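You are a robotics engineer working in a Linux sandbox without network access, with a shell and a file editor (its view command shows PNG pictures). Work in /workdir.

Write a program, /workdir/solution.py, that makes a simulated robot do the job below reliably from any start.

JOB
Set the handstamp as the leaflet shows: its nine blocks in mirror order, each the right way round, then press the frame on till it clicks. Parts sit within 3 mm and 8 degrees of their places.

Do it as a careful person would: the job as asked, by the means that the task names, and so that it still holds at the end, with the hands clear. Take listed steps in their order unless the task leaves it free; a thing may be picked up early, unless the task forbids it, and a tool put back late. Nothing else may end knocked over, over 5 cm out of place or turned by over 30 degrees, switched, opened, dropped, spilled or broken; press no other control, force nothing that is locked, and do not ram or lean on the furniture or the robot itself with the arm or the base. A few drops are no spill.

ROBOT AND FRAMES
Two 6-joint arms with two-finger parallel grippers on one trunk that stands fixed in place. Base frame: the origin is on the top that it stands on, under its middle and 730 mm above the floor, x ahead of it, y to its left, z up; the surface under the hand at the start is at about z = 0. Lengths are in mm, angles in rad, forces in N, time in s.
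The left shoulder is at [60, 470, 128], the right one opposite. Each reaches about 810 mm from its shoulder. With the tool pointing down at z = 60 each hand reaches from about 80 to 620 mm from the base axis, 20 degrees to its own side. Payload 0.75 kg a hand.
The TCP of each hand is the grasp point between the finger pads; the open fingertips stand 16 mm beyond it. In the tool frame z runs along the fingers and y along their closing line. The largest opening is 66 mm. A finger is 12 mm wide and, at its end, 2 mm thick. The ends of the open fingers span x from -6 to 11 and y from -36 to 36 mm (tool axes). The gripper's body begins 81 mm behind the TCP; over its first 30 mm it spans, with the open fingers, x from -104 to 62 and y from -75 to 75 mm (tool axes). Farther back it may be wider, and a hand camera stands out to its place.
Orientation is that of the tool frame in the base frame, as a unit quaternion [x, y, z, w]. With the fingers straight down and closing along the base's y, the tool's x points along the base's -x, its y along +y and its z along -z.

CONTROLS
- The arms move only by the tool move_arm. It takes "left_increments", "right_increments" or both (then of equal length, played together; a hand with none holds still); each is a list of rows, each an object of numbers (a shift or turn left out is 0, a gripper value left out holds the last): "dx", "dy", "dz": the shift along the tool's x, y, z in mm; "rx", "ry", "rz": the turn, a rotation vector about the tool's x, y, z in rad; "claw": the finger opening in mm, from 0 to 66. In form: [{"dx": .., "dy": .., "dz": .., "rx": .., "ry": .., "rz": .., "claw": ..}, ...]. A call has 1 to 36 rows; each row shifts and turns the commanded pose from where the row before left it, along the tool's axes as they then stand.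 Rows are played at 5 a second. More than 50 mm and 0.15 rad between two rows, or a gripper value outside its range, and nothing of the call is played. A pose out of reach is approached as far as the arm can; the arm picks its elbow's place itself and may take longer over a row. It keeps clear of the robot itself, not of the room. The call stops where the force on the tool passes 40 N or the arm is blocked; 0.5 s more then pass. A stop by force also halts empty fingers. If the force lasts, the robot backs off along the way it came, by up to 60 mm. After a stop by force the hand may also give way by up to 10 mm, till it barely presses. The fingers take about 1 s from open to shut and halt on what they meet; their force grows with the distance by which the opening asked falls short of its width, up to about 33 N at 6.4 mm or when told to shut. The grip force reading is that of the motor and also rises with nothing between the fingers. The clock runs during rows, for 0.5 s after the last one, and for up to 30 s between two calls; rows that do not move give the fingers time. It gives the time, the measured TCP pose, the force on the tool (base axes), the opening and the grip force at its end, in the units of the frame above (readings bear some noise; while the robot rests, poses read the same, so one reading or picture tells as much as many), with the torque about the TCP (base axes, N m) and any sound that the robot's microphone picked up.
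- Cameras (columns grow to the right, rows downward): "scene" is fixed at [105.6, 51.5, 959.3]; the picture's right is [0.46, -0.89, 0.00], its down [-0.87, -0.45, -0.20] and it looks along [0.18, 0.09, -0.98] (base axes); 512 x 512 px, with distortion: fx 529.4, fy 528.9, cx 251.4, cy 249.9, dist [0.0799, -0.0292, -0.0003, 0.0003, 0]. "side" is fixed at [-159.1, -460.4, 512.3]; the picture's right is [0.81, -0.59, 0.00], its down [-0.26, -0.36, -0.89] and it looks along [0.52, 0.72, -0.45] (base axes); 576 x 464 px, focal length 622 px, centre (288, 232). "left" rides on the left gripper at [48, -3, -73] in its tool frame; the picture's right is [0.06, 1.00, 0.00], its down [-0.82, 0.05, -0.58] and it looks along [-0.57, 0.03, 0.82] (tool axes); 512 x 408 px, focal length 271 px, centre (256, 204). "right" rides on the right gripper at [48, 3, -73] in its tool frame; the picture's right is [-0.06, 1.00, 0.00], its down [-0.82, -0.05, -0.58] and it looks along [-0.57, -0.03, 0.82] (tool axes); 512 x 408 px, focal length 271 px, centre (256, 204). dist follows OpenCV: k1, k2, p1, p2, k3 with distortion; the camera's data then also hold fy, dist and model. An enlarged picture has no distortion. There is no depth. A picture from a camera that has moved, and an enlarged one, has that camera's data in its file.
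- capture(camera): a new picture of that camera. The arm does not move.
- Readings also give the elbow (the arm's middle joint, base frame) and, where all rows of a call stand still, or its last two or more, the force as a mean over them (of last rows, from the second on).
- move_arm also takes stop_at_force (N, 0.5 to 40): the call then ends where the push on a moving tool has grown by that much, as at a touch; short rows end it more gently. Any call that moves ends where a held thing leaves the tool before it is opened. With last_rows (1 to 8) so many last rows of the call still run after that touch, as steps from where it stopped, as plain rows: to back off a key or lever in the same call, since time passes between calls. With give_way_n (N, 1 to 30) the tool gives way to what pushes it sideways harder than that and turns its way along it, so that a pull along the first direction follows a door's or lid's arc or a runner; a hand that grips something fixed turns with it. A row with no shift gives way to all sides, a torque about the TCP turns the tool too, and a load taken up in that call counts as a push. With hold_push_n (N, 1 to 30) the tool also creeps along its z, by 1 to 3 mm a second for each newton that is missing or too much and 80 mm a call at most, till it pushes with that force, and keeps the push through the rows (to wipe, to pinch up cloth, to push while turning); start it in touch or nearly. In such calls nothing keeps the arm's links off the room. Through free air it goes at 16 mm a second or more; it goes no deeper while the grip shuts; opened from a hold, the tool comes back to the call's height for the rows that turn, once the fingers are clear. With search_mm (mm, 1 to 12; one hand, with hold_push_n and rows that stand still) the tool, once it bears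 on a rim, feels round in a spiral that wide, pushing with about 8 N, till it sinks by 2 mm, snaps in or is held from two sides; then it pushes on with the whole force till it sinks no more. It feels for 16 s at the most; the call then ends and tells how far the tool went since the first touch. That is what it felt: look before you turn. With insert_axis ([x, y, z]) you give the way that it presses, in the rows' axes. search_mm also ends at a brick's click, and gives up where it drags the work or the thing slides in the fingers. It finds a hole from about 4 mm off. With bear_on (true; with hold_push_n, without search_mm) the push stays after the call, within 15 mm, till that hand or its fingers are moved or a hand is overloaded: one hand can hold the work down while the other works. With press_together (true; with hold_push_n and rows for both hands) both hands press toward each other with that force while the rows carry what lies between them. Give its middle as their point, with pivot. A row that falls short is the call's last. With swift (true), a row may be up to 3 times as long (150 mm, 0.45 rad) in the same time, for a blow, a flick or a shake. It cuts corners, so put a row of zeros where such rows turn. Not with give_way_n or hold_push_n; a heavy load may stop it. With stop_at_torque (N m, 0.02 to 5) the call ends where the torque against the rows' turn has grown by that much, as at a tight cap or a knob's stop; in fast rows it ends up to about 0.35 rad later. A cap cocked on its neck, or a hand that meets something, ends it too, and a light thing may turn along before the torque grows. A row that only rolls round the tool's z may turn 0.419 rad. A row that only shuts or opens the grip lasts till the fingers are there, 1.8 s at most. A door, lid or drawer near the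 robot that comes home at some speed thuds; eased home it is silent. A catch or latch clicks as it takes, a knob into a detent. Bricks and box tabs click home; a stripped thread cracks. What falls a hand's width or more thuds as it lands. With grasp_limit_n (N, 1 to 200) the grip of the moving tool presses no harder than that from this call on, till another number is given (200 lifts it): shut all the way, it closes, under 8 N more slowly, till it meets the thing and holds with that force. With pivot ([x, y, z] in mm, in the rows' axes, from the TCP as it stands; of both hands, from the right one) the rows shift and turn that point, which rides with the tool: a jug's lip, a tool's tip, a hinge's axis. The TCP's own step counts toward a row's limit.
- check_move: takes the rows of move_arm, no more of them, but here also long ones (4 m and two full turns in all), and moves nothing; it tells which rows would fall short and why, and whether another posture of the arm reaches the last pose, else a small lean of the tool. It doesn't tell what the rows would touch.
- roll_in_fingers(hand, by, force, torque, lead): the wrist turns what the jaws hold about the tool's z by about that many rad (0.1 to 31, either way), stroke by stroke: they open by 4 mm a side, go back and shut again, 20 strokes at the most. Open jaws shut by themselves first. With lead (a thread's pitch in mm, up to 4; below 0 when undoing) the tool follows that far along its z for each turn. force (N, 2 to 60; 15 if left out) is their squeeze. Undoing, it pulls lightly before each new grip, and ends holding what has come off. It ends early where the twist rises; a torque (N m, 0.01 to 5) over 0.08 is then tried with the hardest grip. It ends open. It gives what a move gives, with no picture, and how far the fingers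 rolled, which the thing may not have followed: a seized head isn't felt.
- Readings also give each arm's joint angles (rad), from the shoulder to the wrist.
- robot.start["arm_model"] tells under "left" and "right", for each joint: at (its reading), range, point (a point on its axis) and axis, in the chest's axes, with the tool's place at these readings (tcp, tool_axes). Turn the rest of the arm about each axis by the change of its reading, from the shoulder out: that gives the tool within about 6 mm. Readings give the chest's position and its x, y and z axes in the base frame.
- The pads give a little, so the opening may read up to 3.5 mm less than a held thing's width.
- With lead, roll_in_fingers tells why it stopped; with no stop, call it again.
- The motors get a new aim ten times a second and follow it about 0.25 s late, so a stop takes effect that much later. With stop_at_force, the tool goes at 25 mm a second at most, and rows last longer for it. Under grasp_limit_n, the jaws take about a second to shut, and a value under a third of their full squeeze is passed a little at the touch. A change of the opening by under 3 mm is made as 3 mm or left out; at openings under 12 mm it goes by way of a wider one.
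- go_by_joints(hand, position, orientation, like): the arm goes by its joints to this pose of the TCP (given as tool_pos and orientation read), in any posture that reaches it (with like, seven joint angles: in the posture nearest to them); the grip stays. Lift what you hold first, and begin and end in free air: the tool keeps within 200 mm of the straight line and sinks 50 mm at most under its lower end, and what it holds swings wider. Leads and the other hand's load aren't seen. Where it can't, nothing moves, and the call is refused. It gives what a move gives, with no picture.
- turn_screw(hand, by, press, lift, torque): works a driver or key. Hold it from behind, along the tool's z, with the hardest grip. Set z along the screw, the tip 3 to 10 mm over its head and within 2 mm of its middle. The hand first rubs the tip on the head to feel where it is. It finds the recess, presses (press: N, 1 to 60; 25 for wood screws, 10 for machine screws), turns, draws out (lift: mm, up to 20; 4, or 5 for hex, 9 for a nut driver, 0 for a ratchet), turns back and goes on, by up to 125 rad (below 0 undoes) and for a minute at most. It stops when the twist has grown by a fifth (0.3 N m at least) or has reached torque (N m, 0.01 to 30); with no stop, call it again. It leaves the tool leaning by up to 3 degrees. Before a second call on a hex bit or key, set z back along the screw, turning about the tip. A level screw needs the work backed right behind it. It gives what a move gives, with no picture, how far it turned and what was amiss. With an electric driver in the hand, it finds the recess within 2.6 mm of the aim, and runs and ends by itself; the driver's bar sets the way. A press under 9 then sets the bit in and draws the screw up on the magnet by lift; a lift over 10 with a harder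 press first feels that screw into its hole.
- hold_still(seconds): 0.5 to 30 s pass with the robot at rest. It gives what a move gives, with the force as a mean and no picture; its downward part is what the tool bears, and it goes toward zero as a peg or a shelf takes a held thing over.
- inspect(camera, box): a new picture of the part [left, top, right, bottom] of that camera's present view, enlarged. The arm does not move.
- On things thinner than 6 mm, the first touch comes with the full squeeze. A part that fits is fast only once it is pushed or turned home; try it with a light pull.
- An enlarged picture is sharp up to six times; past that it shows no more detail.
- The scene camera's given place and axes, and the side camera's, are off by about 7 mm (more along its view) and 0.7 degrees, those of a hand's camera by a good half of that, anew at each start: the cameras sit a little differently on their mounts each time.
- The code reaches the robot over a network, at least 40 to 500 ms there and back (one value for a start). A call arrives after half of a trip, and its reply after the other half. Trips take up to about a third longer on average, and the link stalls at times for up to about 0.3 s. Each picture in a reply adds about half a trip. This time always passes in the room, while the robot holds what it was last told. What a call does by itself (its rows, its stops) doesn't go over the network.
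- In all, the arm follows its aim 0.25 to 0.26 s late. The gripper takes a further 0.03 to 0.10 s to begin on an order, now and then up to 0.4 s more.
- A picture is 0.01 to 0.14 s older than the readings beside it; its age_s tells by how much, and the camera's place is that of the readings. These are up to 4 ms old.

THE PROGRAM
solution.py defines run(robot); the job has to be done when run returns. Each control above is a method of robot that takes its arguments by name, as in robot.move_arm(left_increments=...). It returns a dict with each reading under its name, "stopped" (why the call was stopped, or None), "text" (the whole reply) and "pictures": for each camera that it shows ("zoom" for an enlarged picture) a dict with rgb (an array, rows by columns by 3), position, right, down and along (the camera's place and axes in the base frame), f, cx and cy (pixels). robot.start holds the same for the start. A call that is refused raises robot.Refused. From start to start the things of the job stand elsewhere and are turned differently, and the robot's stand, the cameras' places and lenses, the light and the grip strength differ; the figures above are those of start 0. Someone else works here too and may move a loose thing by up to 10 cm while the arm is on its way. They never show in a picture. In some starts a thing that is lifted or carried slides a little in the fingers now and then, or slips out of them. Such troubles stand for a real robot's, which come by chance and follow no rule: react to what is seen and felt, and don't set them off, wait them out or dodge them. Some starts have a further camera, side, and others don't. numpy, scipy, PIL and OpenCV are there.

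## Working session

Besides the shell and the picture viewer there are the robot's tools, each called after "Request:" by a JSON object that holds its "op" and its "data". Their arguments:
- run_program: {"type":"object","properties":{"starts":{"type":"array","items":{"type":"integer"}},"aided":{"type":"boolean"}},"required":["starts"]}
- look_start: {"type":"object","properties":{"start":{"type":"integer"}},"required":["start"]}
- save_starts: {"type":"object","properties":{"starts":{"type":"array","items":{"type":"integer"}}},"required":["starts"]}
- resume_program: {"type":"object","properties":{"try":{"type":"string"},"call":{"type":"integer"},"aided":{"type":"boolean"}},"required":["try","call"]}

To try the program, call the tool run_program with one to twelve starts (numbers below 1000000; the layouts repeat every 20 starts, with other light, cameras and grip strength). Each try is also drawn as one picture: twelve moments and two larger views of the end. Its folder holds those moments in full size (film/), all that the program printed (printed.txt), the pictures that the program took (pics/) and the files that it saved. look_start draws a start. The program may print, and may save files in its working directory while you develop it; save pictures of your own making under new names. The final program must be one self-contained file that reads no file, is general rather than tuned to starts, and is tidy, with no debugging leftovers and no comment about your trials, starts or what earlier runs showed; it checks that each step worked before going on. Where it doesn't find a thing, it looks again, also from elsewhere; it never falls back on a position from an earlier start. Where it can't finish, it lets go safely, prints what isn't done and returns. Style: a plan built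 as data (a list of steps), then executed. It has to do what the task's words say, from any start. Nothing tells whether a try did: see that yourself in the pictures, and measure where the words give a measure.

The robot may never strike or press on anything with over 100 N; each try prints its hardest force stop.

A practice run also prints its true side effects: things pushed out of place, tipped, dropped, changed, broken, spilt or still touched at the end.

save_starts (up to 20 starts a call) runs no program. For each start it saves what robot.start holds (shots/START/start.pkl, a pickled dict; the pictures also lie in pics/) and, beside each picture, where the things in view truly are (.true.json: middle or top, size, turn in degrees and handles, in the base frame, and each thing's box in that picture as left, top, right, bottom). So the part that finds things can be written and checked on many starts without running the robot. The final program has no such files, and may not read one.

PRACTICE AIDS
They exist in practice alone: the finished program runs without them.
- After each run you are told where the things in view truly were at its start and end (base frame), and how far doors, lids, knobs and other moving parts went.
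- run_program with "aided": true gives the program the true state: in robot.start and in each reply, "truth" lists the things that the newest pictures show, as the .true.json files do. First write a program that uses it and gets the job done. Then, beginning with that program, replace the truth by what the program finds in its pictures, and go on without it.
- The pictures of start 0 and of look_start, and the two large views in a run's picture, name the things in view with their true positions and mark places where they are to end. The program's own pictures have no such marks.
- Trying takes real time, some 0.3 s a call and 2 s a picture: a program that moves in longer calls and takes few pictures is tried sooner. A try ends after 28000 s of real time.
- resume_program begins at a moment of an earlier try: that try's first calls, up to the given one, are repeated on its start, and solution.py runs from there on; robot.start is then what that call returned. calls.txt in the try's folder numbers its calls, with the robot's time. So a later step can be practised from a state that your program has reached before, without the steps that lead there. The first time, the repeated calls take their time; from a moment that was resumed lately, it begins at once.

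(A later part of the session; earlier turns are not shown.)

```bash
cd /workdir && cat src/d_arm.py src/e_find.py
```

```text
# ---------------------------------------------------------------- the robot


class Link:
    """Calls the robot's controls, and keeps the newest readings and all that was heard."""

    def __init__(self, robot):
        self.robot, self.readings, self.sounds = robot, robot.start, ""

    def call(self, control, **arguments):
        self.readings = getattr(self.robot, control)(**arguments)
        self.sounds += str(self.readings.get("heard", ""))
        return self.readings


class Camera:
    def __init__(self, robot, name):
        self.robot, self.name = robot, name
        self.first = Shot(robot.start["pictures"][name])

    def take(self, points=None, at=None):
        """A picture of the whole view, or an enlarged one of these points for the camera at that pose."""
        view = copy.copy(self.first)
        view.pose = view.pose if at is None else at
        pixels = np.array([(0, 0), view.size]) if points is None else view.pixel(points).clip(0, view.size)
        low, high = pixels.min(0), pixels.max(0)
        size = np.round(view.size * ((high - low + 6) / view.size).max().clip(0.17, 1.0))
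        corner = np.round((low + high - size) / 2).clip(0, view.size - size)
        box = [int(v) for v in (*corner, *(corner + size))]
        return Shot(self.robot.inspect(camera=self.name, box=box)["pictures"]["zoom"])


class Chain:
    """The kinematics of one arm."""

    JOINTS = [0, 1, 3, 4, 5, 6]
    SWING = 1.324   # how far inward the first joint may aim, so that the arm keeps clear of the trunk

    def __init__(self, start, side):
        model = start["arm_model"][side]
        chest = pose(start["chest position"], np.transpose(start["chest axes"]))
        self.zero, self.limits = (np.array(model[key])[self.JOINTS] for key in ("at", "range"))
        self.points = apply(chest, model["point"])[self.JOINTS]
        self.axes = unit(np.array(model["axis"])[self.JOINTS] @ chest[:3, :3].T)
        self.tool = chest @ pose(model["tcp"], Rotation.from_matrix(np.transpose(model["tool_axes"])).as_matrix())
        self.shoulder = self.points[1]

    def forward(self, joints):
        """The tool's pose, and its rates of shift and turn for each joint."""
        T, axes, points = np.eye(4), [], []
        for axis, point, turn in zip(self.axes, self.points, Rotation.from_rotvec(
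                self.axes * (joints - self.zero)[:, None]).as_matrix()):
            axes.append(T[:3, :3] @ axis)
            points.append(apply(T, point))
            T = T @ pose(point - turn @ point, turn)
        T = T @ self.tool
        return T, np.vstack([np.cross(axes, T[:3, 3] - points).T, np.transpose(axes)])

    def inverse(self, goal, joints):
        """The joints nearest to the given ones that reach the goal, or None."""
        for _ in range(40):
            T, rates = self.forward(joints)
            step = np.linalg.lstsq(rates, gap(T, goal), rcond=None)[0]
            joints = joints + step * min(1.0, 0.3 / (abs(step).max() + 1e-12))
            joints[2] = max(joints[2], 0.1)
            if abs(step).max() < 1e-6:
                return joints
        return None

    def allows(self, joints, margin):
        room = np.ptp(self.limits, axis=1) / 2 - margin
        return joints is not None and (abs(joints - self.limits.mean(1)) < room).all()

    def posture(self, goal, margin=0.04):
        """The joints for a hand that points about downward, or None where the arm cannot stand so."""
        out = goal[:2, 3] - self.shoulder[:2]
        joints = self.inverse(goal, np.array([np.arctan2(out[1], out[0]) * self.axes[0, 2], 0.3, 1.0, 0, 1.8, 0]))
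        if joints is None:
            return None
        joints[5] = wrap(joints[5])
        return joints if self.allows(joints, margin) and joints[2] > 10 * margin else None

    def solve(self, goal, joints):
        """The joints for the goal, the short way round if the wrist's range has room for that."""
        near = self.inverse(goal, joints)
        joints = near if self.allows(near, -0.01) else self.posture(goal, 0.0)
        if joints is None:
            raise Setback("a place is out of reach")
        return np.r_[min(joints[0], self.SWING), joints[1:]]

    def drawn_in(self, goal, joints):
        """The goal, drawn toward the shoulder by as little as it takes to keep the elbow bent."""
        for inward in np.arange(0, 41, 5):
            nearer = pose(inward * unit(self.shoulder - goal[:3, 3])) @ goal
            bent = self.inverse(nearer, joints)
            if bent is not None and bent[2] > 0.3:
                return nearer
        return goal

    def eased(self, goal, pivot):
        """The goal, leaning about this point of the tool by as little as the first joint's swing calls for."""
        for lean in np.arange(0, 0.07, 0.005):
            leaning = about(apply(goal, pivot), (0, lean, 0)) @ goal
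            joints = self.posture(leaning, 0.0)
            if joints is None or joints[0] < self.SWING:
                break
        return leaning


class Arm:
    """One arm with its gripper and camera.

    Each joint follows its command only once that leads by some amount, which differs with the
    direction. The arm learns these leads as it moves, and adds them to its commands.
    """

    SIDEWAYS = np.array([True, False, False, True, False, True])

    def __init__(self, link, side):
        self.link, self.side = link, side
        self.camera = Camera(link.robot, side)
        # The given kinematics go with the readings; the others, and the camera's mount, are corrected from pictures.
        self.given, self.chain = Chain(link.readings, side), Chain(link.readings, side)
        self.mount = inv(self.tool_as_read) @ self.camera.first.pose
        slack, sag = np.array([4, 18, 10, 5, 7, 5]) / 1000, np.array([0, 14, 8, 0, 0, 0]) / 1000
        self.leads = np.array([-slack - sag, slack - sag])
        self.command, self.aimed = None, None

    def reading(self, name):
        return self.link.readings[f"{self.side}_{name}"]

    @property
    def opening(self):
        return self.reading("grip_width")

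    @property
    def push(self):
        return self.reading("ft_force")[2]

    @property
    def tool_as_read(self):
        return pose(self.reading("tool_pos"), Rotation.from_quat(self.reading("orientation")).as_matrix())

    @property
    def joints(self):
        """The joint angles, made finer with the help of the tool's pose."""
        joints = np.array(self.reading("joint angles"))[Chain.JOINTS]
        T, rates = self.given.forward(joints)
        weight = np.repeat([0.015, 1.0], 3)
        return joints + np.linalg.lstsq(np.vstack([rates * weight[:, None], np.eye(6)]),
                                        np.r_[gap(T, self.tool_as_read) * weight, np.zeros(6)], rcond=None)[0]

    @property
    def tool(self):
        return self.chain.forward(self.joints)[0]

    def look(self, points=None):
        shot = self.camera.take(points, self.tool @ self.mount)
        shot.pose, shot.screens = self.tool @ self.mount, placed(self.tool, finger_solids(self.opening), 0.7)
        return shot

    def true_up(self, seen, known):
        """Corrects the joints' zeros by a thing of known pose; gives the pose at which it shows then."""
        tool, rates = self.chain.forward(self.joints)
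        doubt, spread = np.array([12, 12, 1.5, 0.012, 0.012, 0.01]), np.array([8, 8, 12, 35, 35, 90]) / 1000
        self.chain.zero -= np.linalg.lstsq(
            np.vstack([rates / doubt[:, None], np.diag(1 / spread)]),
            np.r_[gap(tool, known @ inv(seen) @ tool) / doubt, np.zeros(6)], rcond=None)[0]
        return self.tool @ inv(tool) @ seen

    def anchor(self, lift=0.0):
        """Sets the command outright, so that it is known again."""
        self.command = shift(z=lift) @ self.tool_as_read
        self.link.call("go_by_joints", hand=self.side, position=self.command[:3, 3].tolist(),
                       orientation=Rotation.from_matrix(self.command[:3, :3]).as_quat().tolist())

    def play(self, commands, claw=None, **options):
        """Commands these poses, a row for each where the limits allow; tells whether all were in reach."""
        rows = []
        for goal in commands:
            way = gap(self.command, goal)
            for left in range(int(max(norm(way[:3]) / 48, norm(way[3:]) / 0.145)) + 1, 0, -1):
                step = inv(self.command) @ goal
                # The robot takes shifts to a tenth of a mm and turns to a hundredth of a degree.
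                move, turn = np.round(step[:3, 3] / left, 1), np.radians(np.round(np.degrees(rotvec(step) / left), 2))
                rows.append(dict(zip(("dx", "dy", "dz", "rx", "ry", "rz"), np.r_[move, turn].tolist())))
                self.command = self.command @ pose(move, rot(turn))
        if claw is not None:
            rows[0]["claw"] = float(claw)
        for first in range(0, len(rows), 36):
            reply = self.link.call("move_arm", **{f"{self.side}_increments": rows[first:first + 36]}, **options)
            if reply["stopped"] or "out of reach" in reply["text"]:
                self.anchor(10)
                if reply["stopped"]:
                    raise Stopped(reply["stopped"])
                return False
        return True

    def lead(self, ways):
        return self.leads.mean(0) + ways * (self.leads[1] - self.leads[0]) / 2

    def follow(self, path, claw=None, gain=0.6):
        """Moves the joints along a path. Those that move the tool sideways are left free of pull at its end."""
        ways = np.sign(np.diff(path, axis=0)) * (np.ptp(path, axis=0) > 0.0015)
        commands = [path[0] + self.lead(0.8 * ways[0])]
        commands += [joints + self.lead(way) for joints, way in zip(path[1:], ways)]
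        commands += [commands[-1], path[-1] + self.lead(ways[-1] * ~self.SIDEWAYS)]
        self.aimed = path[-1]
        if not self.play([self.given.forward(c)[0] for c in commands], claw):
            return False
        miss = (path[-1] - self.joints).clip(-0.015, 0.015)
        for joint in np.flatnonzero(ways[-1] * (path[-1] - path[0]) > 0.004):
            self.leads[int(ways[-1, joint] > 0), joint] += gain * miss[joint]
        return True

    def move(self, goal, claw=None, pace=35.0, learn=True):
        """Goes in a straight line to the goal, by so many mm a row."""
        first, start = self.joints, self.tool
        goal = self.chain.drawn_in(goal, first)
        last = self.chain.solve(goal, first)
        way = goal[:3, 3] - start[:3, 3]
        count = int(1.3 * max(norm(way) / pace, abs(last - first)[[0, 5]].sum() / 0.14)) + 2
        path = [first]
        for t in np.arange(1, count) / count:
            t -= 0.3 * np.sin(2 * np.pi * t) / (2 * np.pi)
            between = first + t * (last - first)
            T = pose(start[:3, 3] + t * way, self.chain.forward(between)[0][:3, :3])
            joints = self.chain.inverse(T, between)
            path.append(between if joints is None else joints)
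        return self.follow(np.array(path + [last]), claw, 0.6 * learn)

    def approach(self, goal, height=10.0, side=(0, 1, 0)):
        """Comes down onto the goal a little from one side, with every joint arriving the same way each time."""
        last, above, below = (self.chain.solve(shift(z=z) @ goal, self.joints) for z in (0, height, -5))
        toward_side = side @ self.chain.forward(last)[1][:3] > 10
        ways = np.where(self.SIDEWAYS, 1.0 - 2 * toward_side, np.sign(below - last))
        first = last - ways * np.maximum(ways * (last - above), 0.009)
        for _ in range(3):
            self.follow(np.linspace(self.joints, first, 4))
            if (ways * (last - self.joints)).min() > 0.003:
                break
        return self.follow(np.linspace(first, last, 5), gain=0.5)

    def sink(self, depth, pace=2.5):
        """Carries on straight down after an approach; tells whether nothing stopped it."""
        last = self.chain.solve(shift(z=-depth) @ self.chain.forward(self.aimed)[0], self.aimed)
        with contextlib.suppress(Stopped):
            return self.follow(np.linspace(self.aimed, last, int(depth / pace) + 2), gain=0.0)
        return False

    def rise(self, height, pace=8.0, learn=True):
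        return self.move(shift(z=height) @ self.tool, pace=pace, learn=learn)

    def grip(self, opening, force=200.0):
        with contextlib.suppress(Stopped):
            self.play([self.command] * 4, opening, grasp_limit_n=force)

    def find_fingers(self):
        """Corrects the camera's pose so that the fingers show where the readings put them."""
        shot = self.look(apply(self.tool, grid((-12, 14), (-30, 30), (-6, TIP_Z))))
        tool, model, shot.screens = self.tool, finger_model(self.opening), []
        rough = sweep([shot], model, tool, grid(span(14, 1), span(12, 1), span(14, 2)))
        seen = fit([shot], model, tool, (5, 5, 5, 0.007, 0.007, 0.007), (2.5, 1.5, 0.8, 0.5), start=rough)
        if seen.found > 0.8:
            self.mount = inv(seen.pose) @ shot.pose
        return seen.found > 0.8
# ---------------------------------------------------------------- finding the parts


def turned(xy, yaw):
    return xy @ rot((0, 0, yaw))[:2, :2]


def inside(xy, half):
    return (abs(xy[..., 0]) < half[0]) & (abs(xy[..., 1]) < half[1])


def likeliest(shot, image, plane, halves, marked, unmarked, count):
    """The level poses at which the image is highest on a marked shape, compared to an unmarked one."""
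    step = 2.0
    xs, ys = span(halves[0], step), span(halves[1], step)
    flat, seen = shot.flatten(plane, xs, ys, image)
    flat[~seen] = np.median(flat)
    xy, yaws = grid(span(110, step), span(110, step)).reshape(111, 111, 2), np.arange(60) * np.pi / 60
    best, best_yaw = np.full(flat.shape, -np.inf), np.zeros(flat.shape)
    for yaw in yaws:
        def mean(shape):
            mask = shape(turned(xy, yaw)).astype(np.float32)
            return cv2.filter2D(flat, -1, mask / mask.sum(), borderType=cv2.BORDER_REPLICATE)

        score = mean(marked) - np.max([mean(shape) for shape in unmarked], 0)
        best_yaw[score > best] = yaw
        best = np.maximum(best, score)
    poses = []
    for _ in range(count):
        i, j = np.unravel_index(best.argmax(), best.shape)
        poses.append(plane @ shift(xs[i], ys[j]) @ spin(best_yaw[i, j]))
        best[max(i - 15, 0):i + 16, max(j - 15, 0):j + 16] = -np.inf
    return poses


def beside(half, near, far):
    """The two strips along the long sides of a bar, and the two patches beyond its ends."""
    middle, width = (near + far) / 2, (far - near) / 2
    strips = [lambda p, s=s: inside(p - (0, s * (half[1] + middle)), (half[0], width)) for s in (1, -1)]
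    return strips, lambda p: inside(abs(p) - (half[0] + middle, 0), (width, half[1]))


def holder_candidates(shot):
    grey = np.log(shot.image[..., 2] + 12) - np.log(shot.image[..., 0] + 12) + 0.5 * np.log(shot.image[..., 2] + 12)
    strips, ends = beside(HOLDER, 3, 12)
    return likeliest(shot, grey, shift(280, 0, HOLDER_Z), (260, 360), lambda p: inside(p, HOLDER),
                     [lambda p: strips[0](p) | ends(p), lambda p: strips[1](p) | ends(p)], 4)


def frame_candidates(shot, plane, halves):
    dark = -np.log(shot.image[..., 0].clip(max=np.percentile(shot.image[..., 0], 45)) + 12)
    strips, ends = beside(FRAME, 2, 9)
    return likeliest(shot, dark, plane, halves, lambda p: inside(p, FRAME) & ~inside(p, WINDOW),
                     [lambda p, s=s: s(p) | ends(p) | inside(p, np.subtract(WINDOW, 3)) for s in strips], 4)


def standardised(rows):
    return unit(rows - rows.mean(-1, keepdims=True)).astype(np.float32)


class GlyphReader:
    """Finds upright blocks in a picture by the red glyphs on their pale tops."""

    STEP = 0.5

    def __init__(self):
        self.patch = grid(span(9, self.STEP), span(9, self.STEP))
        self.patch = self.patch[np.linalg.norm(self.patch, axis=1) < 9]
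        self.kinds = [(glyph, yaw) for glyph in GLYPHS for yaw in np.arange(72) * np.pi / 36]
        self.templates = standardised(np.array([
            (0.5 + (STROKE - stroke_distance(glyph, turned(self.patch, yaw))) / 0.8).clip(0, 1)
            for glyph, yaw in self.kinds]))

    def read(self, shot, plane, halves):
        """Each glyph's best (score, block pose) within so many mm of a pose at the height of the soles."""
        plane = plane @ shift(z=GLYPH_TOP - 0.4)
        xs, ys = span(halves[0] + 8, self.STEP), span(halves[1] + 8, self.STEP)
        log = np.log(shot.image + 12)
        red = np.minimum(redness(shot.image), 2 * (log[..., 0] - log[..., 1])).clip(0)
        flat, seen = shot.flatten(plane, xs, ys, red)
        if not seen.any():
            return {}
        blobs = cv2.GaussianBlur((flat - np.median(flat[seen]) - 0.2).clip(0) * seen, (0, 0), 4 / self.STEP,
                                 borderType=cv2.BORDER_CONSTANT)
        peaks = np.argwhere((blobs == cv2.dilate(blobs, np.ones((25, 25)))) & (blobs > 0.012))
        shifts, found = grid(span(4, 0.5), span(4, 0.5)), {}
        for i, j in peaks[np.argsort(-blobs[tuple(peaks.T)])[:30]]:
            places = (xs[i], ys[j]) + shifts
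            pixels = shot.pixel(apply(plane, np.pad(places[:, None] + self.patch, ((0, 0), (0, 0), (0, 1)))))
            if not shot.shows(pixels[len(shifts) // 2]).all():
                continue
            scores = standardised(shot.read(pixels, red)) @ self.templates.T
            place, kind = np.unravel_index(scores.argmax(), scores.shape)
            glyph, yaw = self.kinds[kind]
            if scores.max() > found.get(glyph, (0.6,))[0]:
                found[glyph] = (scores.max(), plane @ shift(*places[place], 0.4 - GLYPH_TOP) @ spin(yaw))
        return found


def fit_fallen(shot, plane, halves):
    """The best fit of a block that lies on its side near a pose. Such a block shows as a patch of one hue."""
    log = np.log(cv2.GaussianBlur(shot.image, (0, 0), 1) + 12)
    xs, ys, best = span(halves[0], 0.5), span(halves[1], 0.5), Fit(None)
    head = grid(GLYPH_TOP - FALLEN_MIDDLE + span(1, 0.5), span(6, 0.5), (6, 9, 12))
    for hue in np.arange(-0.45, 0.15, 0.05).tolist():
        patches = shot.recoloured(np.dstack([100 * np.exp(-((log[..., 2] - log[..., 0] - hue) / 0.08) ** 2)] * 3))
        flat, shown = patches.flatten(plane @ shift(z=10), xs, ys)
        mask = cv2.morphologyEx(np.uint8(shown & (flat[..., 0] > 50)), cv2.MORPH_OPEN, np.ones((11, 11)))
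        _, _, sizes, middles = cv2.connectedComponentsWithStats(mask)
        middles = middles[abs(sizes[:, cv2.CC_STAT_AREA] / 4 - 450) < 220].astype(int)
        for (j, i), model, yaw in itertools.product(middles, fallen_models(), (0, np.pi)):
            rough = sweep([patches], model, plane @ shift(xs[i], ys[j]) @ spin(yaw),
                          grid(span(4.5, 1.5), span(4.5, 1.5), [0]), span(np.pi / 2, 0.17), blur=1, most=100)
            seen = fit([patches], model, rough, (5, 5, 8, 0.02, 0.02, 0.15), (2.5, 1.5, 0.9))
            seen.found += 0.15 * (redness(shot.read(shot.pixel(apply(seen.pose, head))[None])).max() > 0.5)
            if seen.found > max(best.found, 0.75):
                best = Fit(fit([shot], model, seen.pose, (2, 2, 4, 0.02, 0.02, 0.05), (0.8, 0.5)).pose, seen.found)
    return best


class Bench:
    """Where the parts lie. Its finders take `look`, which gives a camera's picture of some points or of all."""

    def __init__(self, reader):
        self.reader = reader
        self.holder, self.frame, self.blocks, self.seated = None, None, {}, set()

    @property
    def board(self):
        return self.holder @ BOARD_ON_HOLDER

    def obstacles(self, apart_from):
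        """The solids that a hand has to keep clear of, with the space behind the board where the leaflet leans."""
        row = [slab(STEM, 0, ROW_TOP, POCKET_X[glyph]) for glyph in self.seated]
        solids = placed(self.holder, HOLDER_SOLIDS + PIN_SOLIDS + row)
        solids += placed(self.board, [np.array([[0, -0.9, 0.43, -0.9 * (BOARD[1] + 25)]])])
        for glyph, T in self.blocks.items():
            solids += placed(T, BLOCK_SOLIDS) * (glyph != apart_from)
        if self.frame is not None and apart_from != "frame":
            solids += placed(self.frame, FRAME_SOLIDS)
        return solids

    def in_pocket(self, glyph, T, within):
        off = inv(self.holder @ shift(POCKET_X.get(glyph, 1000))) @ T
        return norm(off[:2, 3]) < within and (abs(off[0, 0]) if glyph in SAME_BOTH_WAYS else off[0, 0]) > 0.96

    def row_is_in_place(self, look):
        return bool(self.seated) and any(self.in_pocket(glyph, T, 2.5) for glyph, T in self.read_row(look).items())

    def take_stock(self, look):
        """Finds the loose parts anew. A block counts as seated till it shows elsewhere."""
        self.blocks = self.find_blocks(look)
        self.seated -= {glyph for glyph, T in self.blocks.items() if not self.in_pocket(glyph, T, 6)}
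        self.blocks = {glyph: T for glyph, T in self.blocks.items() if glyph not in self.seated}
        self.frame = self.find_frame(look)

    def find_holder(self, look):
        model, whole = holder_model(self.seated, PALE, pockets=False), look()

        def colour(T, ys):
            patch, seen = whole.flatten(T @ shift(z=BOARD_Z - HOLDER_Z), span(300, 10), ys)
            return np.median(np.log(patch[seen] + 12), axis=0) if seen.any() else np.zeros(3)

        for guess in holder_candidates(whole):
            shot = look(around(guess, (105, 35)))
            rough = sweep([shot], model, guess, grid(span(8, 1), span(5, 1), (-20, 0, 20)), span(0.04, 0.02))
            seen = fit([shot], model, rough, (4, 4, 15, 0.01, 0.01, 0.04), (2, 1.2, 0.8))
            if seen.found > 0.8 and seen.count > 150:
                # The board reaches far out behind the holder only; in doubt, the holder faces the robot.
                T = shot.at_level(seen.pose, HOLDER_Z)
                return min((T, T @ spin(np.pi)), key=lambda way: norm(
                    colour(way, np.arange(75, 166, 10)) - colour(way, span(45, 5))) - 0.2 * way[0, 1])
        return None

    def tiles(self, look, half):
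        """The poses of pieces of the board, each with an enlarged picture."""
        whole = look()
        for x, y in grid(span(296, 148), (-65, 65)):
            tile = self.board @ shift(x, y)
            if whole.shows(whole.pixel(around(tile, (50, 45)))).any():
                yield tile, look(around(tile, half, 0, GLYPH_TOP))

    def over_holder(self, shot, point, height):
        """Whether a point shows where the holder's top would, if that were so much higher."""
        return inside(shot.on_plane(shot.pixel(point), self.holder @ shift(z=height)), HOLDER)

    def find_blocks(self, look):
        """The upright blocks on the holder and on the board."""
        found, half = {}, (84, 76)
        for tile, shot in self.tiles(look, half):
            for glyph, (score, T) in self.reader.read(shot, tile, half).items():
                in_row = self.over_holder(shot, apply(T, (0, 0, GLYPH_TOP)), ROW_TOP)
                if score > found.get(glyph, (0,))[0] and not in_row:
                    found[glyph] = (score, T)
        return {**self.read_row(look), **{glyph: T for glyph, (_, T) in found.items()}}

    def find_fallen(self, look):
        """A block that lies on its side, on the holder or on the board."""
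        half = (100, 100)
        views = [(self.holder, look(around(self.holder, half))), *self.tiles(look, half)]
        seen, shot = max(((fit_fallen(shot, plane, half), shot) for plane, shot in views), key=lambda v: v[0].found)
        if not seen.found:
            return None
        return shot.at_level(seen.pose, HOLDER_Z if self.over_holder(shot, seen.pose[:3, 3], 0) else BOARD_Z)

    def read_row(self, look):
        soles = self.holder @ shift(z=-POCKET[2])
        found = self.reader.read(look(around(soles, (95, 25), 0, GLYPH_TOP)), soles, HOLDER)
        return {glyph: T for glyph, (_, T) in found.items()}

    def find_frame(self, look):
        """The frame, if it lies on the board."""
        model = frame_model()
        for guess in frame_candidates(look(), self.board @ shift(z=FRAME[2]), np.subtract(BOARD, 10)):
            guess = at_height(guess, BOARD_Z)
            shot = look(around(guess, (105, 35)))
            rough = sweep([shot], model, guess, grid(span(12, 1), span(6, 1), [0]), span(0.06, 0.02))
            seen = fit([shot], model, rough, (4, 4, 3, 0.005, 0.005, 0.04), (2, 1.2, 0.8))
            if seen.found > 0.7 and seen.count > 350 and not inside(apply(inv(self.holder), seen.pose[:3, 3]), CRADLE):
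                return shot.at_level(seen.pose, BOARD_Z)
        return None
```

```bash
cd /workdir && sed -n 1,360p src/f_job.py
```

```text
# ---------------------------------------------------------------- the job

TRAVEL_Z = 135.0
PAD_X = 3.0
FINGERTIPS = np.array([PAD_X, 0, TIP_Z])
TURNS = (0.0, np.pi, np.pi / 2, -np.pi / 2)
PITCHES = (0.0, 0.2, -0.13, -0.26, 0.4)
LOOKOUTS = ((290, 90), (180, 160), (290, 260))   # on each arm's own side
FALLEN = "a fallen block"
FRAME_GRIPS = (-34, -42, -50, -26, 0, 25)   # best is where the camera looks straight down on the window's end


def pinch(x, height, yaw=0.0, pitch=0.0):
    """The tool's pose on a part, with the fingertips at this place of it; pitch leans it to its camera's side."""
    height += 4 * abs(pitch)
    return shift(x, 0, height) @ spin(yaw) @ DOWNWARD @ pose(turn=rot((0, -pitch, 0))) @ pose(-FINGERTIPS)


RIGHTING = (pinch(0, 2.5, 0, -0.55), pinch(0, 13, 0, 0.75))  # the hand as it takes a fallen block, and stands it up


def pitch_cost(pitch):
    """Leaning away from the camera is the worse, as it hides a block's side."""
    return 300 * pitch if pitch > 0 else -500 * pitch


def width_in(grip):
    """The width of a block's stem between the fingers."""
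    return 2 * STEM[int(abs(grip[1, 1]) > 0.5)]


def aim(arm, part, relative, pivot=FINGERTIPS):
    """The reading at which the tool will stand so on a level part that it sees from its present pose.

    The tool truly leans against its reading, so the part seems to lean; the way to it is turned back by that.
    """
    here, wanted = arm.tool[:3, 3], part @ relative
    lean = rot(np.cross(part[:3, 2], UP))
    return arm.chain.eased(pose(here + lean @ (wanted[:3, 3] - here), wanted[:3, :3]), pivot)


def offset(T):
    return np.r_[T[:3, 3], rotvec(T)]


def strain(arm, tool):
    """What it costs the arm to come down to this pose: nothing while swing and elbow have room, inf out of reach."""
    low, high = (arm.chain.posture(T) for T in (tool, at_height(tool, TRAVEL_Z)))
    if low is None or high is None or low[0] > Chain.SWING + 0.025:
        return np.inf
    return 8000 * max(low[0] + 0.012 - Chain.SWING, 0) + 1200 * max(0.9 - low[2], 0)


def reaches(arm, tool):
    return strain(arm, tool) < np.inf


def cheapest(options, otherwise):
    """Of options that begin with their cost, the rest of the best one."""
    best = min(options, key=lambda option: option[0], default=[np.inf])
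    if best[0] == np.inf:
        raise Setback(otherwise)
    return best[1:]


class Job:
    def __init__(self, robot):
        self.link, self.reader = Link(robot), GlyphReader()
        self.arms = [Arm(self.link, side) for side in ("left", "right")]
        self.scene, self.bench = Camera(robot, "scene"), Bench(self.reader)
        self.holder_for = {}    # the holder's pose as each arm sees it
        self.trued = {}         # the holder's pose on the bench and for the arm, when the arm was trued by it
        self.lost = set(self.arms)  # the arms that have to find the holder
        self.failures = collections.Counter()   # how often an arm did not get a block into its pocket
        self.blocked = []       # grips to which the fingers did not get down
        self.working = None     # the arm that is out over the board
        self.load = None        # what that arm holds: a glyph, "frame" or FALLEN
        self.held = None        # the pose of that part in the tool's axes
        self.taken_from = None  # where that part lay
        self.prepared = self.laid = False

    @property
    def clicked(self):
        return self.laid and any(sound in self.link.sounds for sound in ("snap", "click"))

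    # ------------------------------------------------------------ getting about

    def home(self, arm):
        return pose(arm.chain.shoulder + (240, 0, 110)) @ DOWNWARD

    def take_turn(self, arm):
        """Parks the arm that worked last, unless it is this one."""
        if self.working not in (None, arm):
            self.lift(self.working)
            self.working.move(self.home(self.working))
        self.working = arm

    def lift(self, arm):
        if arm.tool[2, 3] < TRAVEL_Z - 10:
            arm.move(at_height(arm.tool, TRAVEL_Z), pace=15)

    def travel(self, arm, goal, claw=None):
        """Goes to the place above the goal, over the top of everything."""
        self.take_turn(arm)
        self.lift(arm)
        arm.move(at_height(goal, TRAVEL_Z), claw)

    def for_arm(self, arm, T):
        """Where this arm finds a pose that the scene camera gave."""
        return shift(*(self.holder_for[arm] - self.bench.holder)[:2, 3]) @ T if arm in self.holder_for else T

    def clearance(self, part, tool, opening):
        """How far the hand stays from other things; less where it has met something before."""
        met = sum(norm((tool - T)[:2, 3]) < 25 and abs(tool[:3, 1] @ T[:3, 1]) > 0.9 for T in self.blocked)
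        room = room_at(apply(tool, hand_points(opening)), self.bench.obstacles(part)).min()
        return min(room, 3 if met else 30) - 2 * met

    # ------------------------------------------------------------ looking with the hand's camera

    def search(self, what, find):
        """Looks for a thing with the hands' cameras from high up, one place after the other."""
        for (x, y), arm in itertools.product(LOOKOUTS, self.arms):
            self.take_turn(arm)
            self.lift(arm)
            arm.move(shift(x, y * np.sign(arm.chain.shoulder[1])) @ pinch(0, 225), claw=0)
            T = find(arm.look)
            if T is not None:
                return inv(self.for_arm(arm, np.eye(4))) @ T
        raise Setback(f"{what} is not found")

    def fit_holder(self, arm, guess, reach, rolls):
        """Finds the holder by its outline, then fits its pockets too, beginning at each of these rolls."""
        seated, shot, fits = self.bench.seated, arm.look(), []
        outline = holder_model(seated, PALE, pockets=False, sides=True, glyphs=seated)
        top, whole = holder_model(seated, PALE, pockets=False, glyphs=seated), holder_model(seated, glyphs=seated)
        shifts = grid(span(reach, 2), span(reach, 2), span(reach / 4, reach / 4))
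        rough = sweep([shot.hues()], outline, guess, shifts, span(reach / 160, 0.04), blur=1.5, most=160)
        rough = fit([shot.hues()], outline, rough, (6, 6, 10, 1e-4, 0.06, 0.06), (8, 6, 4, 2, 1)).pose
        shots = self.look_along(arm, rough, -10, ROW_TOP * bool(seated))
        hues = [piece.hues() for piece in shots]
        for roll in rolls:
            start = fit(hues, top, rough @ pose(turn=rot((roll, 0, 0))), (6, 6, 10, 1e-4, 0.05, 0.06), (4, 2, 1)).pose
            start = sweep([shot, *shots], whole, start, grid(span(reach / 2, 0.5), [0], [0]), blur=0.4)
            fits.append(fit(shots, whole, start, (6, 6, 10, 0.03, 0.03, 0.06), (2, 1.2, 0.7, 0.5)))
        best = max(f.found for f in fits)
        return next(f for f in fits if f.found > best - 0.05)

    def sight_holder(self, arm):
        """Corrects the arm's kinematics by the holder, seen first from across it and then along it."""
        holder, arm.chain.zero = self.bench.holder, arm.given.zero.copy()
        self.lost.add(arm)
        failures = self.failures[arm, "holder"]
        spots = sorted(grid(span(135, 15), (0, 15, 30)), key=lambda spot: abs(spot[0]) + 3 * spot[1])
        for yaw, reach, rolls in ((np.pi / 2, 40, span(0.15, 0.025)), (0, 8, sorted(span(0.16, 0.04), key=abs))):
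            places = (at_height(holder @ shift(*spot) @ pinch(0, 0, yaw), TRAVEL_Z) for spot in spots)
            for place in [T for T in places if strain(arm, T) == 0][failures % 4:12:4]:
                self.travel(arm, place, claw=66)
                seen = self.fit_holder(arm, holder, reach, rolls)
                if seen.found > (0.68 if self.bench.seated else 0.8) - 0.03 * failures:
                    break
            else:
                self.failures[arm, "holder"] += 1
                raise Setback(f"the {arm.side} camera does not find the holder")
            # From across, the holder's roll shows too poorly to be of use.
            roll = rotvec(inv(levelled(seen.pose)) @ seen.pose)[0] * bool(yaw)
            holder = arm.true_up(seen.pose @ pose(turn=rot((-roll, 0, 0))), self.bench.holder)
        self.holder_for[arm], self.trued[arm] = holder, (self.bench.holder, holder)
        self.lost.discard(arm)

    def sight_block(self, glyph, arm, guess, reach):
        """The pose of this block, if it shows within reach of the guess."""
        for half in (reach, reach + 15):
            shot = arm.look(around(guess, (half + 12,) * 2, 0, GLYPH_TOP))
            found = self.reader.read(shot, guess, (half + 5,) * 2)
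            if glyph in found:
                break
        else:
            raise Setback(f"block {glyph} is not where it was")
        rough = found[glyph][1]
        if glyph in SAME_BOTH_WAYS and rough[:3, 0] @ guess[:3, 0] < 0:
            rough = rough @ spin(np.pi)
        seen = fit([shot], block_model(glyph, PALE), rough, (5, 5, 10, 0.04, 0.04, 0.1), (2, 1.4, 0.9, 0.5),
                   placed(self.holder_for[arm], HOLDER_SOLIDS))
        if seen.red < 0.4:
            raise Setback(f"block {glyph} is not seen clearly")
        return seen.pose

    def sight_fallen(self, arm, guess, reach):
        """The pose of a fallen block, if it shows within reach of the guess."""
        half = (reach + 22,) * 2
        seen = fit_fallen(arm.look(around(guess, half, 0, 15)), guess, half)
        if not seen.found:
            raise Setback("the fallen block is not where it was")
        return seen.pose

    def sight_frame(self, arm, guess, reach):
        """The pose of the frame, if it shows within reach of the guess."""
        model, shot = frame_model(), arm.look(around(guess, np.add(FRAME, reach)))
        rough = sweep([shot], model, guess, grid(span(reach, reach / 15), span(reach, reach / 15), (-4, 0, 4)),
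                      span(reach / 100, reach / 600), blur=max(0.6, reach / 25), most=160)
        seen = fit([shot], model, rough, (6, 6, 6, 0.02, 0.04, 0.05), (4, 3, 2, 1, 0.6))
        if seen.found < 0.55:
            raise Setback("the frame is not where it was")
        return seen.pose

    def look_along(self, arm, part, low, high):
        """Enlarged pictures of a long part, piece by piece."""
        tool, cuts = inv(part) @ arm.tool, np.linspace(-92, 92, 4)
        if tool[0, 0] < -0.5:
            near = max(tool[0, 3] - 50, -85)
            cuts = near + (92 - near) * np.array([0, 0.25, 0.55, 1])
        return [arm.look(apply(part, grid((a, b), (-22, 22), (low, high)))) for a, b in zip(cuts, cuts[1:])]

    def gauge(self, arm, slid=False):
        """Measures how the part sits in the fingers, searching widely if it has slid or does not show as expected."""
        guess, frame = arm.tool @ self.held, self.load == "frame"
        if arm.opening < (28 if frame else 8):
            raise Setback("the part has slipped out of the fingers")
        if self.load == FALLEN:
            return
        model, closing = frame_model() if frame else block_model(self.load, PALE), inv(self.held)[:3, 1]
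        model.middle = apply(inv(self.held), FINGERTIPS - 3 * UP)
        slack = np.r_[2 - abs(closing), 0.015 + 0.07 * abs(closing)]

        def measure(rough):
            shots = self.look_along(arm, rough, -5, 15) if frame else [
                arm.look(around(rough, (16, 16), -4, GLYPH_TOP + 4))]
            return fit(shots, model, rough, slack, (3, 2, 1, 0.6, 0.4))

        seen = Fit(guess) if slid else measure(guess)
        if seen.found < 0.8:
            shot = arm.look(None if frame else around(guess, (22, 22), -10, GLYPH_TOP + 8))
            rough = sweep([shot], model, guess, grid(span(9, 0.6), [0], span(9, 0.6)) @ inv(self.held)[:3, :3].T,
                          span(0.5, 0.025 if frame else 0.05), axis=closing)
            seen = max(seen, measure(rough), key=lambda f: f.found)
        if seen.found < (0.68 if seen.red > 0.85 else 0.78):
            raise Setback("the part is not held as it should be")
        self.held = inv(arm.tool) @ seen.pose

    def sight_pocket(self, arm, search=0.0):
        """The held block's shift and turn from the mouth of its pocket."""
        holder, x, block = self.holder_for[arm], POCKET_X[self.load], arm.tool @ self.held
        model = holder_model(self.bench.seated, glyphs=[glyph for glyph in self.bench.seated if POCKET_X[glyph] < x])
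        shot = arm.look(np.vstack([around(holder @ shift(x - 14), (24, 21)), around(block, (8, 10), 0, GLYPH_TOP)]))
        seen = fit([shot], glyph_model(self.load), block, (3, 3, 0.01, 0.001, 0.001, 0.001), (3, 1.5, 0.8, 0.5))
        if seen.red < 0.6 or norm((seen.pose - block)[:3, 3]) > 0.45:
            raise Slid(f"block {self.load} has moved in the fingers")
        screens, starts, seen = placed(block, BLOCK_SOLIDS, 0.7), [holder], Fit(holder)
        if search:
            shifts = grid(span(search, 0.7), span(search, 0.7), span(4, 2))
            starts = [sweep([shot], model, holder, shifts, screens=screens), holder]
        for start in starts + [holder @ shift(*step) for step in grid(span(search + 2, 2), [0], (0, 3, -3))]:
            other = fit([shot], model, holder, (4, 4, 4, 0.02, 0.01, 0.03), (2, 1.2, 0.7, 0.5), screens, start, (x, 0, 0))
            seen = other if other.found > seen.found + 0.06 else seen
            if seen.found > 0.78:
                break
        if seen.found < 0.62:
            self.lost.add(arm)
            raise Setback(f"the {arm.side} camera does not find the pocket")
        self.holder_for[arm] = seen.pose
        return offset(inv(seen.pose @ shift(x)) @ block)

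    def is_seated(self, arm, glyph):
        """Looks from above whether the block stands down in its pocket, and notes that."""
        soles = self.holder_for[arm] @ shift(POCKET_X[glyph], 0, -POCKET[2])
        top = shift(z=GLYPH_TOP)
        off = offset(inv(soles @ top) @ self.sight_block(glyph, arm, soles, 8) @ top)
        # One that stands higher shows farther from the camera, which is surer than its measured height.
        eye = (inv(soles @ top) @ arm.tool @ arm.mount)[:3, 3]
        shows_at = off[:2] + (off - np.r_[eye, 0, 0, 0])[:2] * off[2] / (eye[2] - off[2])
        if norm(shows_at) < 4.5 and shows_at @ unit(eye[:2]) > -2.5 and off[2] < 7 and abs(off[5]) < 0.14:
            self.bench.seated.add(glyph)
            del self.bench.blocks[glyph]
        return glyph in self.bench.seated

    def sight_row(self, arm, shots, search, screens=()):
        """Finds the holder by the row of blocks in it."""
        holder, model, seen = self.holder_for[arm], row_model(), Fit(None)
        across = span(max(search, 2.1), 0.7)
        for heights in (span(4, 2) if search else [0], [-3], [3]):
            rough = sweep([shots[1]], model, holder, grid(across, across, heights), span(0.02, 0.02), screens)
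            other = fit(shots, model, holder, (4, 4, 3, 0.005, 0.01, 0.03), (2, 1.2, 0.7, 0.5), screens, rough)
            seen = other if other.red > seen.red + 0.03 else seen
            if seen.red > 0.78:
                break
        if seen.red < 0.5:
            self.lost.add(arm)
            raise Setback(f"the {arm.side} camera does not find the row of blocks")
        self.holder_for[arm] = seen.pose

    def sight_window(self, arm, way, search=0.0):
        """The held frame's shift and turn from the top of the holder."""
        frame = arm.tool @ self.held
        shots = self.look_along(arm, self.holder_for[arm] @ way, 5, 30 + 5 * search)
        seen = fit(shots, frame_model(), frame, (1, 1, 1, 0.003, 0.03, 0.02), (1.2, 0.7, 0.5),
                   placed(self.holder_for[arm], ROW_SOLIDS, 0.7))
        if seen.found < 0.75 or norm(gap(frame, seen.pose)[3:]) > 0.03:
            raise Slid("the frame has moved in the fingers")
        self.held = inv(arm.tool) @ seen.pose
        self.sight_row(arm, shots, search, placed(seen.pose, FRAME_SOLIDS, 0.3))
        off = offset(inv(self.holder_for[arm] @ way) @ seen.pose)
        # At the top of the row it is the higher end that counts, as that is where the frame catches.
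        off[2] += WINDOW[0] * abs(off[4]) * (off[2] > ROW_TOP / 2)
        return off

    def sight_stamp(self, arm, way, search):
        """Finds the row, and looks whether the frame lies down round it."""
        shots = self.look_along(arm, self.holder_for[arm] @ way, 0, 20)
        self.sight_row(arm, shots, search)
        rest = self.holder_for[arm] @ way @ shift(z=FRAME_REST)
        seen = fit(shots, frame_model(), rest, (2, 2, 2, 0.01, 0.01, 0.02), (3, 2, 1, 0.6),
                   placed(self.holder_for[arm], ROW_SOLIDS, 0.7))
        self.laid = seen.found > 0.7 and norm((seen.pose - rest)[:3, 3]) < 5
        if not self.laid:
            raise Setback("the frame does not lie on the holder")

    # ------------------------------------------------------------ choosing arms, grips and places

    def setting_costs(self, arm, glyph):
        """The pitches with which this arm can bring a block to its pocket, and what each costs."""
        pocket = self.holder_for[arm] @ shift(POCKET_X[glyph])
        costs = {pitch: strain(arm, pocket @ pinch(0, 12, 0, pitch)) for pitch in PITCHES}
        return {pitch: cost + pitch_cost(pitch) + 300 * self.failures[arm, glyph]
                for pitch, cost in costs.items() if cost < np.inf}

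    def plan_block(self, glyph):
        """The arm, the block's pose and the grip on it, and whether they take it straight to its pocket."""
        ways, options = [self.bench.blocks[glyph] @ spin(yaw) for yaw in TURNS[:1 + (glyph in SAME_BOTH_WAYS)]], []
        for arm in self.arms:
            setting = self.setting_costs(arm, glyph)
            for block, yaw, pitch in itertools.product(ways, TURNS[::len(ways)], PITCHES):
                direct = yaw == 0 and pitch in setting
                cost = setting[pitch] if direct else 450 + 200 * (yaw in TURNS[2:]) + pitch_cost(pitch)
                cost += strain(arm, self.for_arm(arm, block) @ pinch(0, 12, yaw, pitch))
                cost += 0.3 * norm(block[:3, 3] - arm.chain.shoulder)
                for height in (12, 17) if cost < np.inf else ():
                    grip = pinch(0, height, yaw, pitch)
                    tight = max(3 - self.clearance(glyph, block @ grip, width_in(grip) + 8), 0)
                    options.append((cost + 400 * tight + 25 * height, arm, block, grip, direct))
        return cheapest(options, f"block {glyph} is out of reach")

    def plan_fallen(self, block):
        """The arm and the grip with which to lift a fallen block as it lies."""
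        options = []
        for arm, yaw, pitch in itertools.product(self.arms, TURNS[:2], PITCHES):
            grip = pinch(0, 3.5, yaw, pitch)
            cost = strain(arm, self.for_arm(arm, block) @ grip) + abs(300 * pitch)
            options.append((cost + 400 * max(3 - self.clearance(FALLEN, block @ grip, 25), 0), arm, grip))
        return cheapest(options, "the fallen block is out of reach")

    def suits(self, part, T, takers):
        """Whether each of these arms can take its grip at that pose, with ease and with room to spare."""
        return all(self.clearance(part, T @ grip, 26) > 8 and strain(arm, self.for_arm(arm, T) @ grip) == 0
                   for arm, grip in takers)

    def free_spot(self, part, takers):
        """A pose on the board that suits these arms and grips."""
        spots = apply(self.bench.board, grid(span(300, 10), np.arange(-100, 71, 10), [0]))
        room = room_at(spots + 5 * UP, self.bench.obstacles(part))
        far = np.max([np.linalg.norm(spots - arm.chain.shoulder, axis=1) for arm, _ in takers], 0)
```

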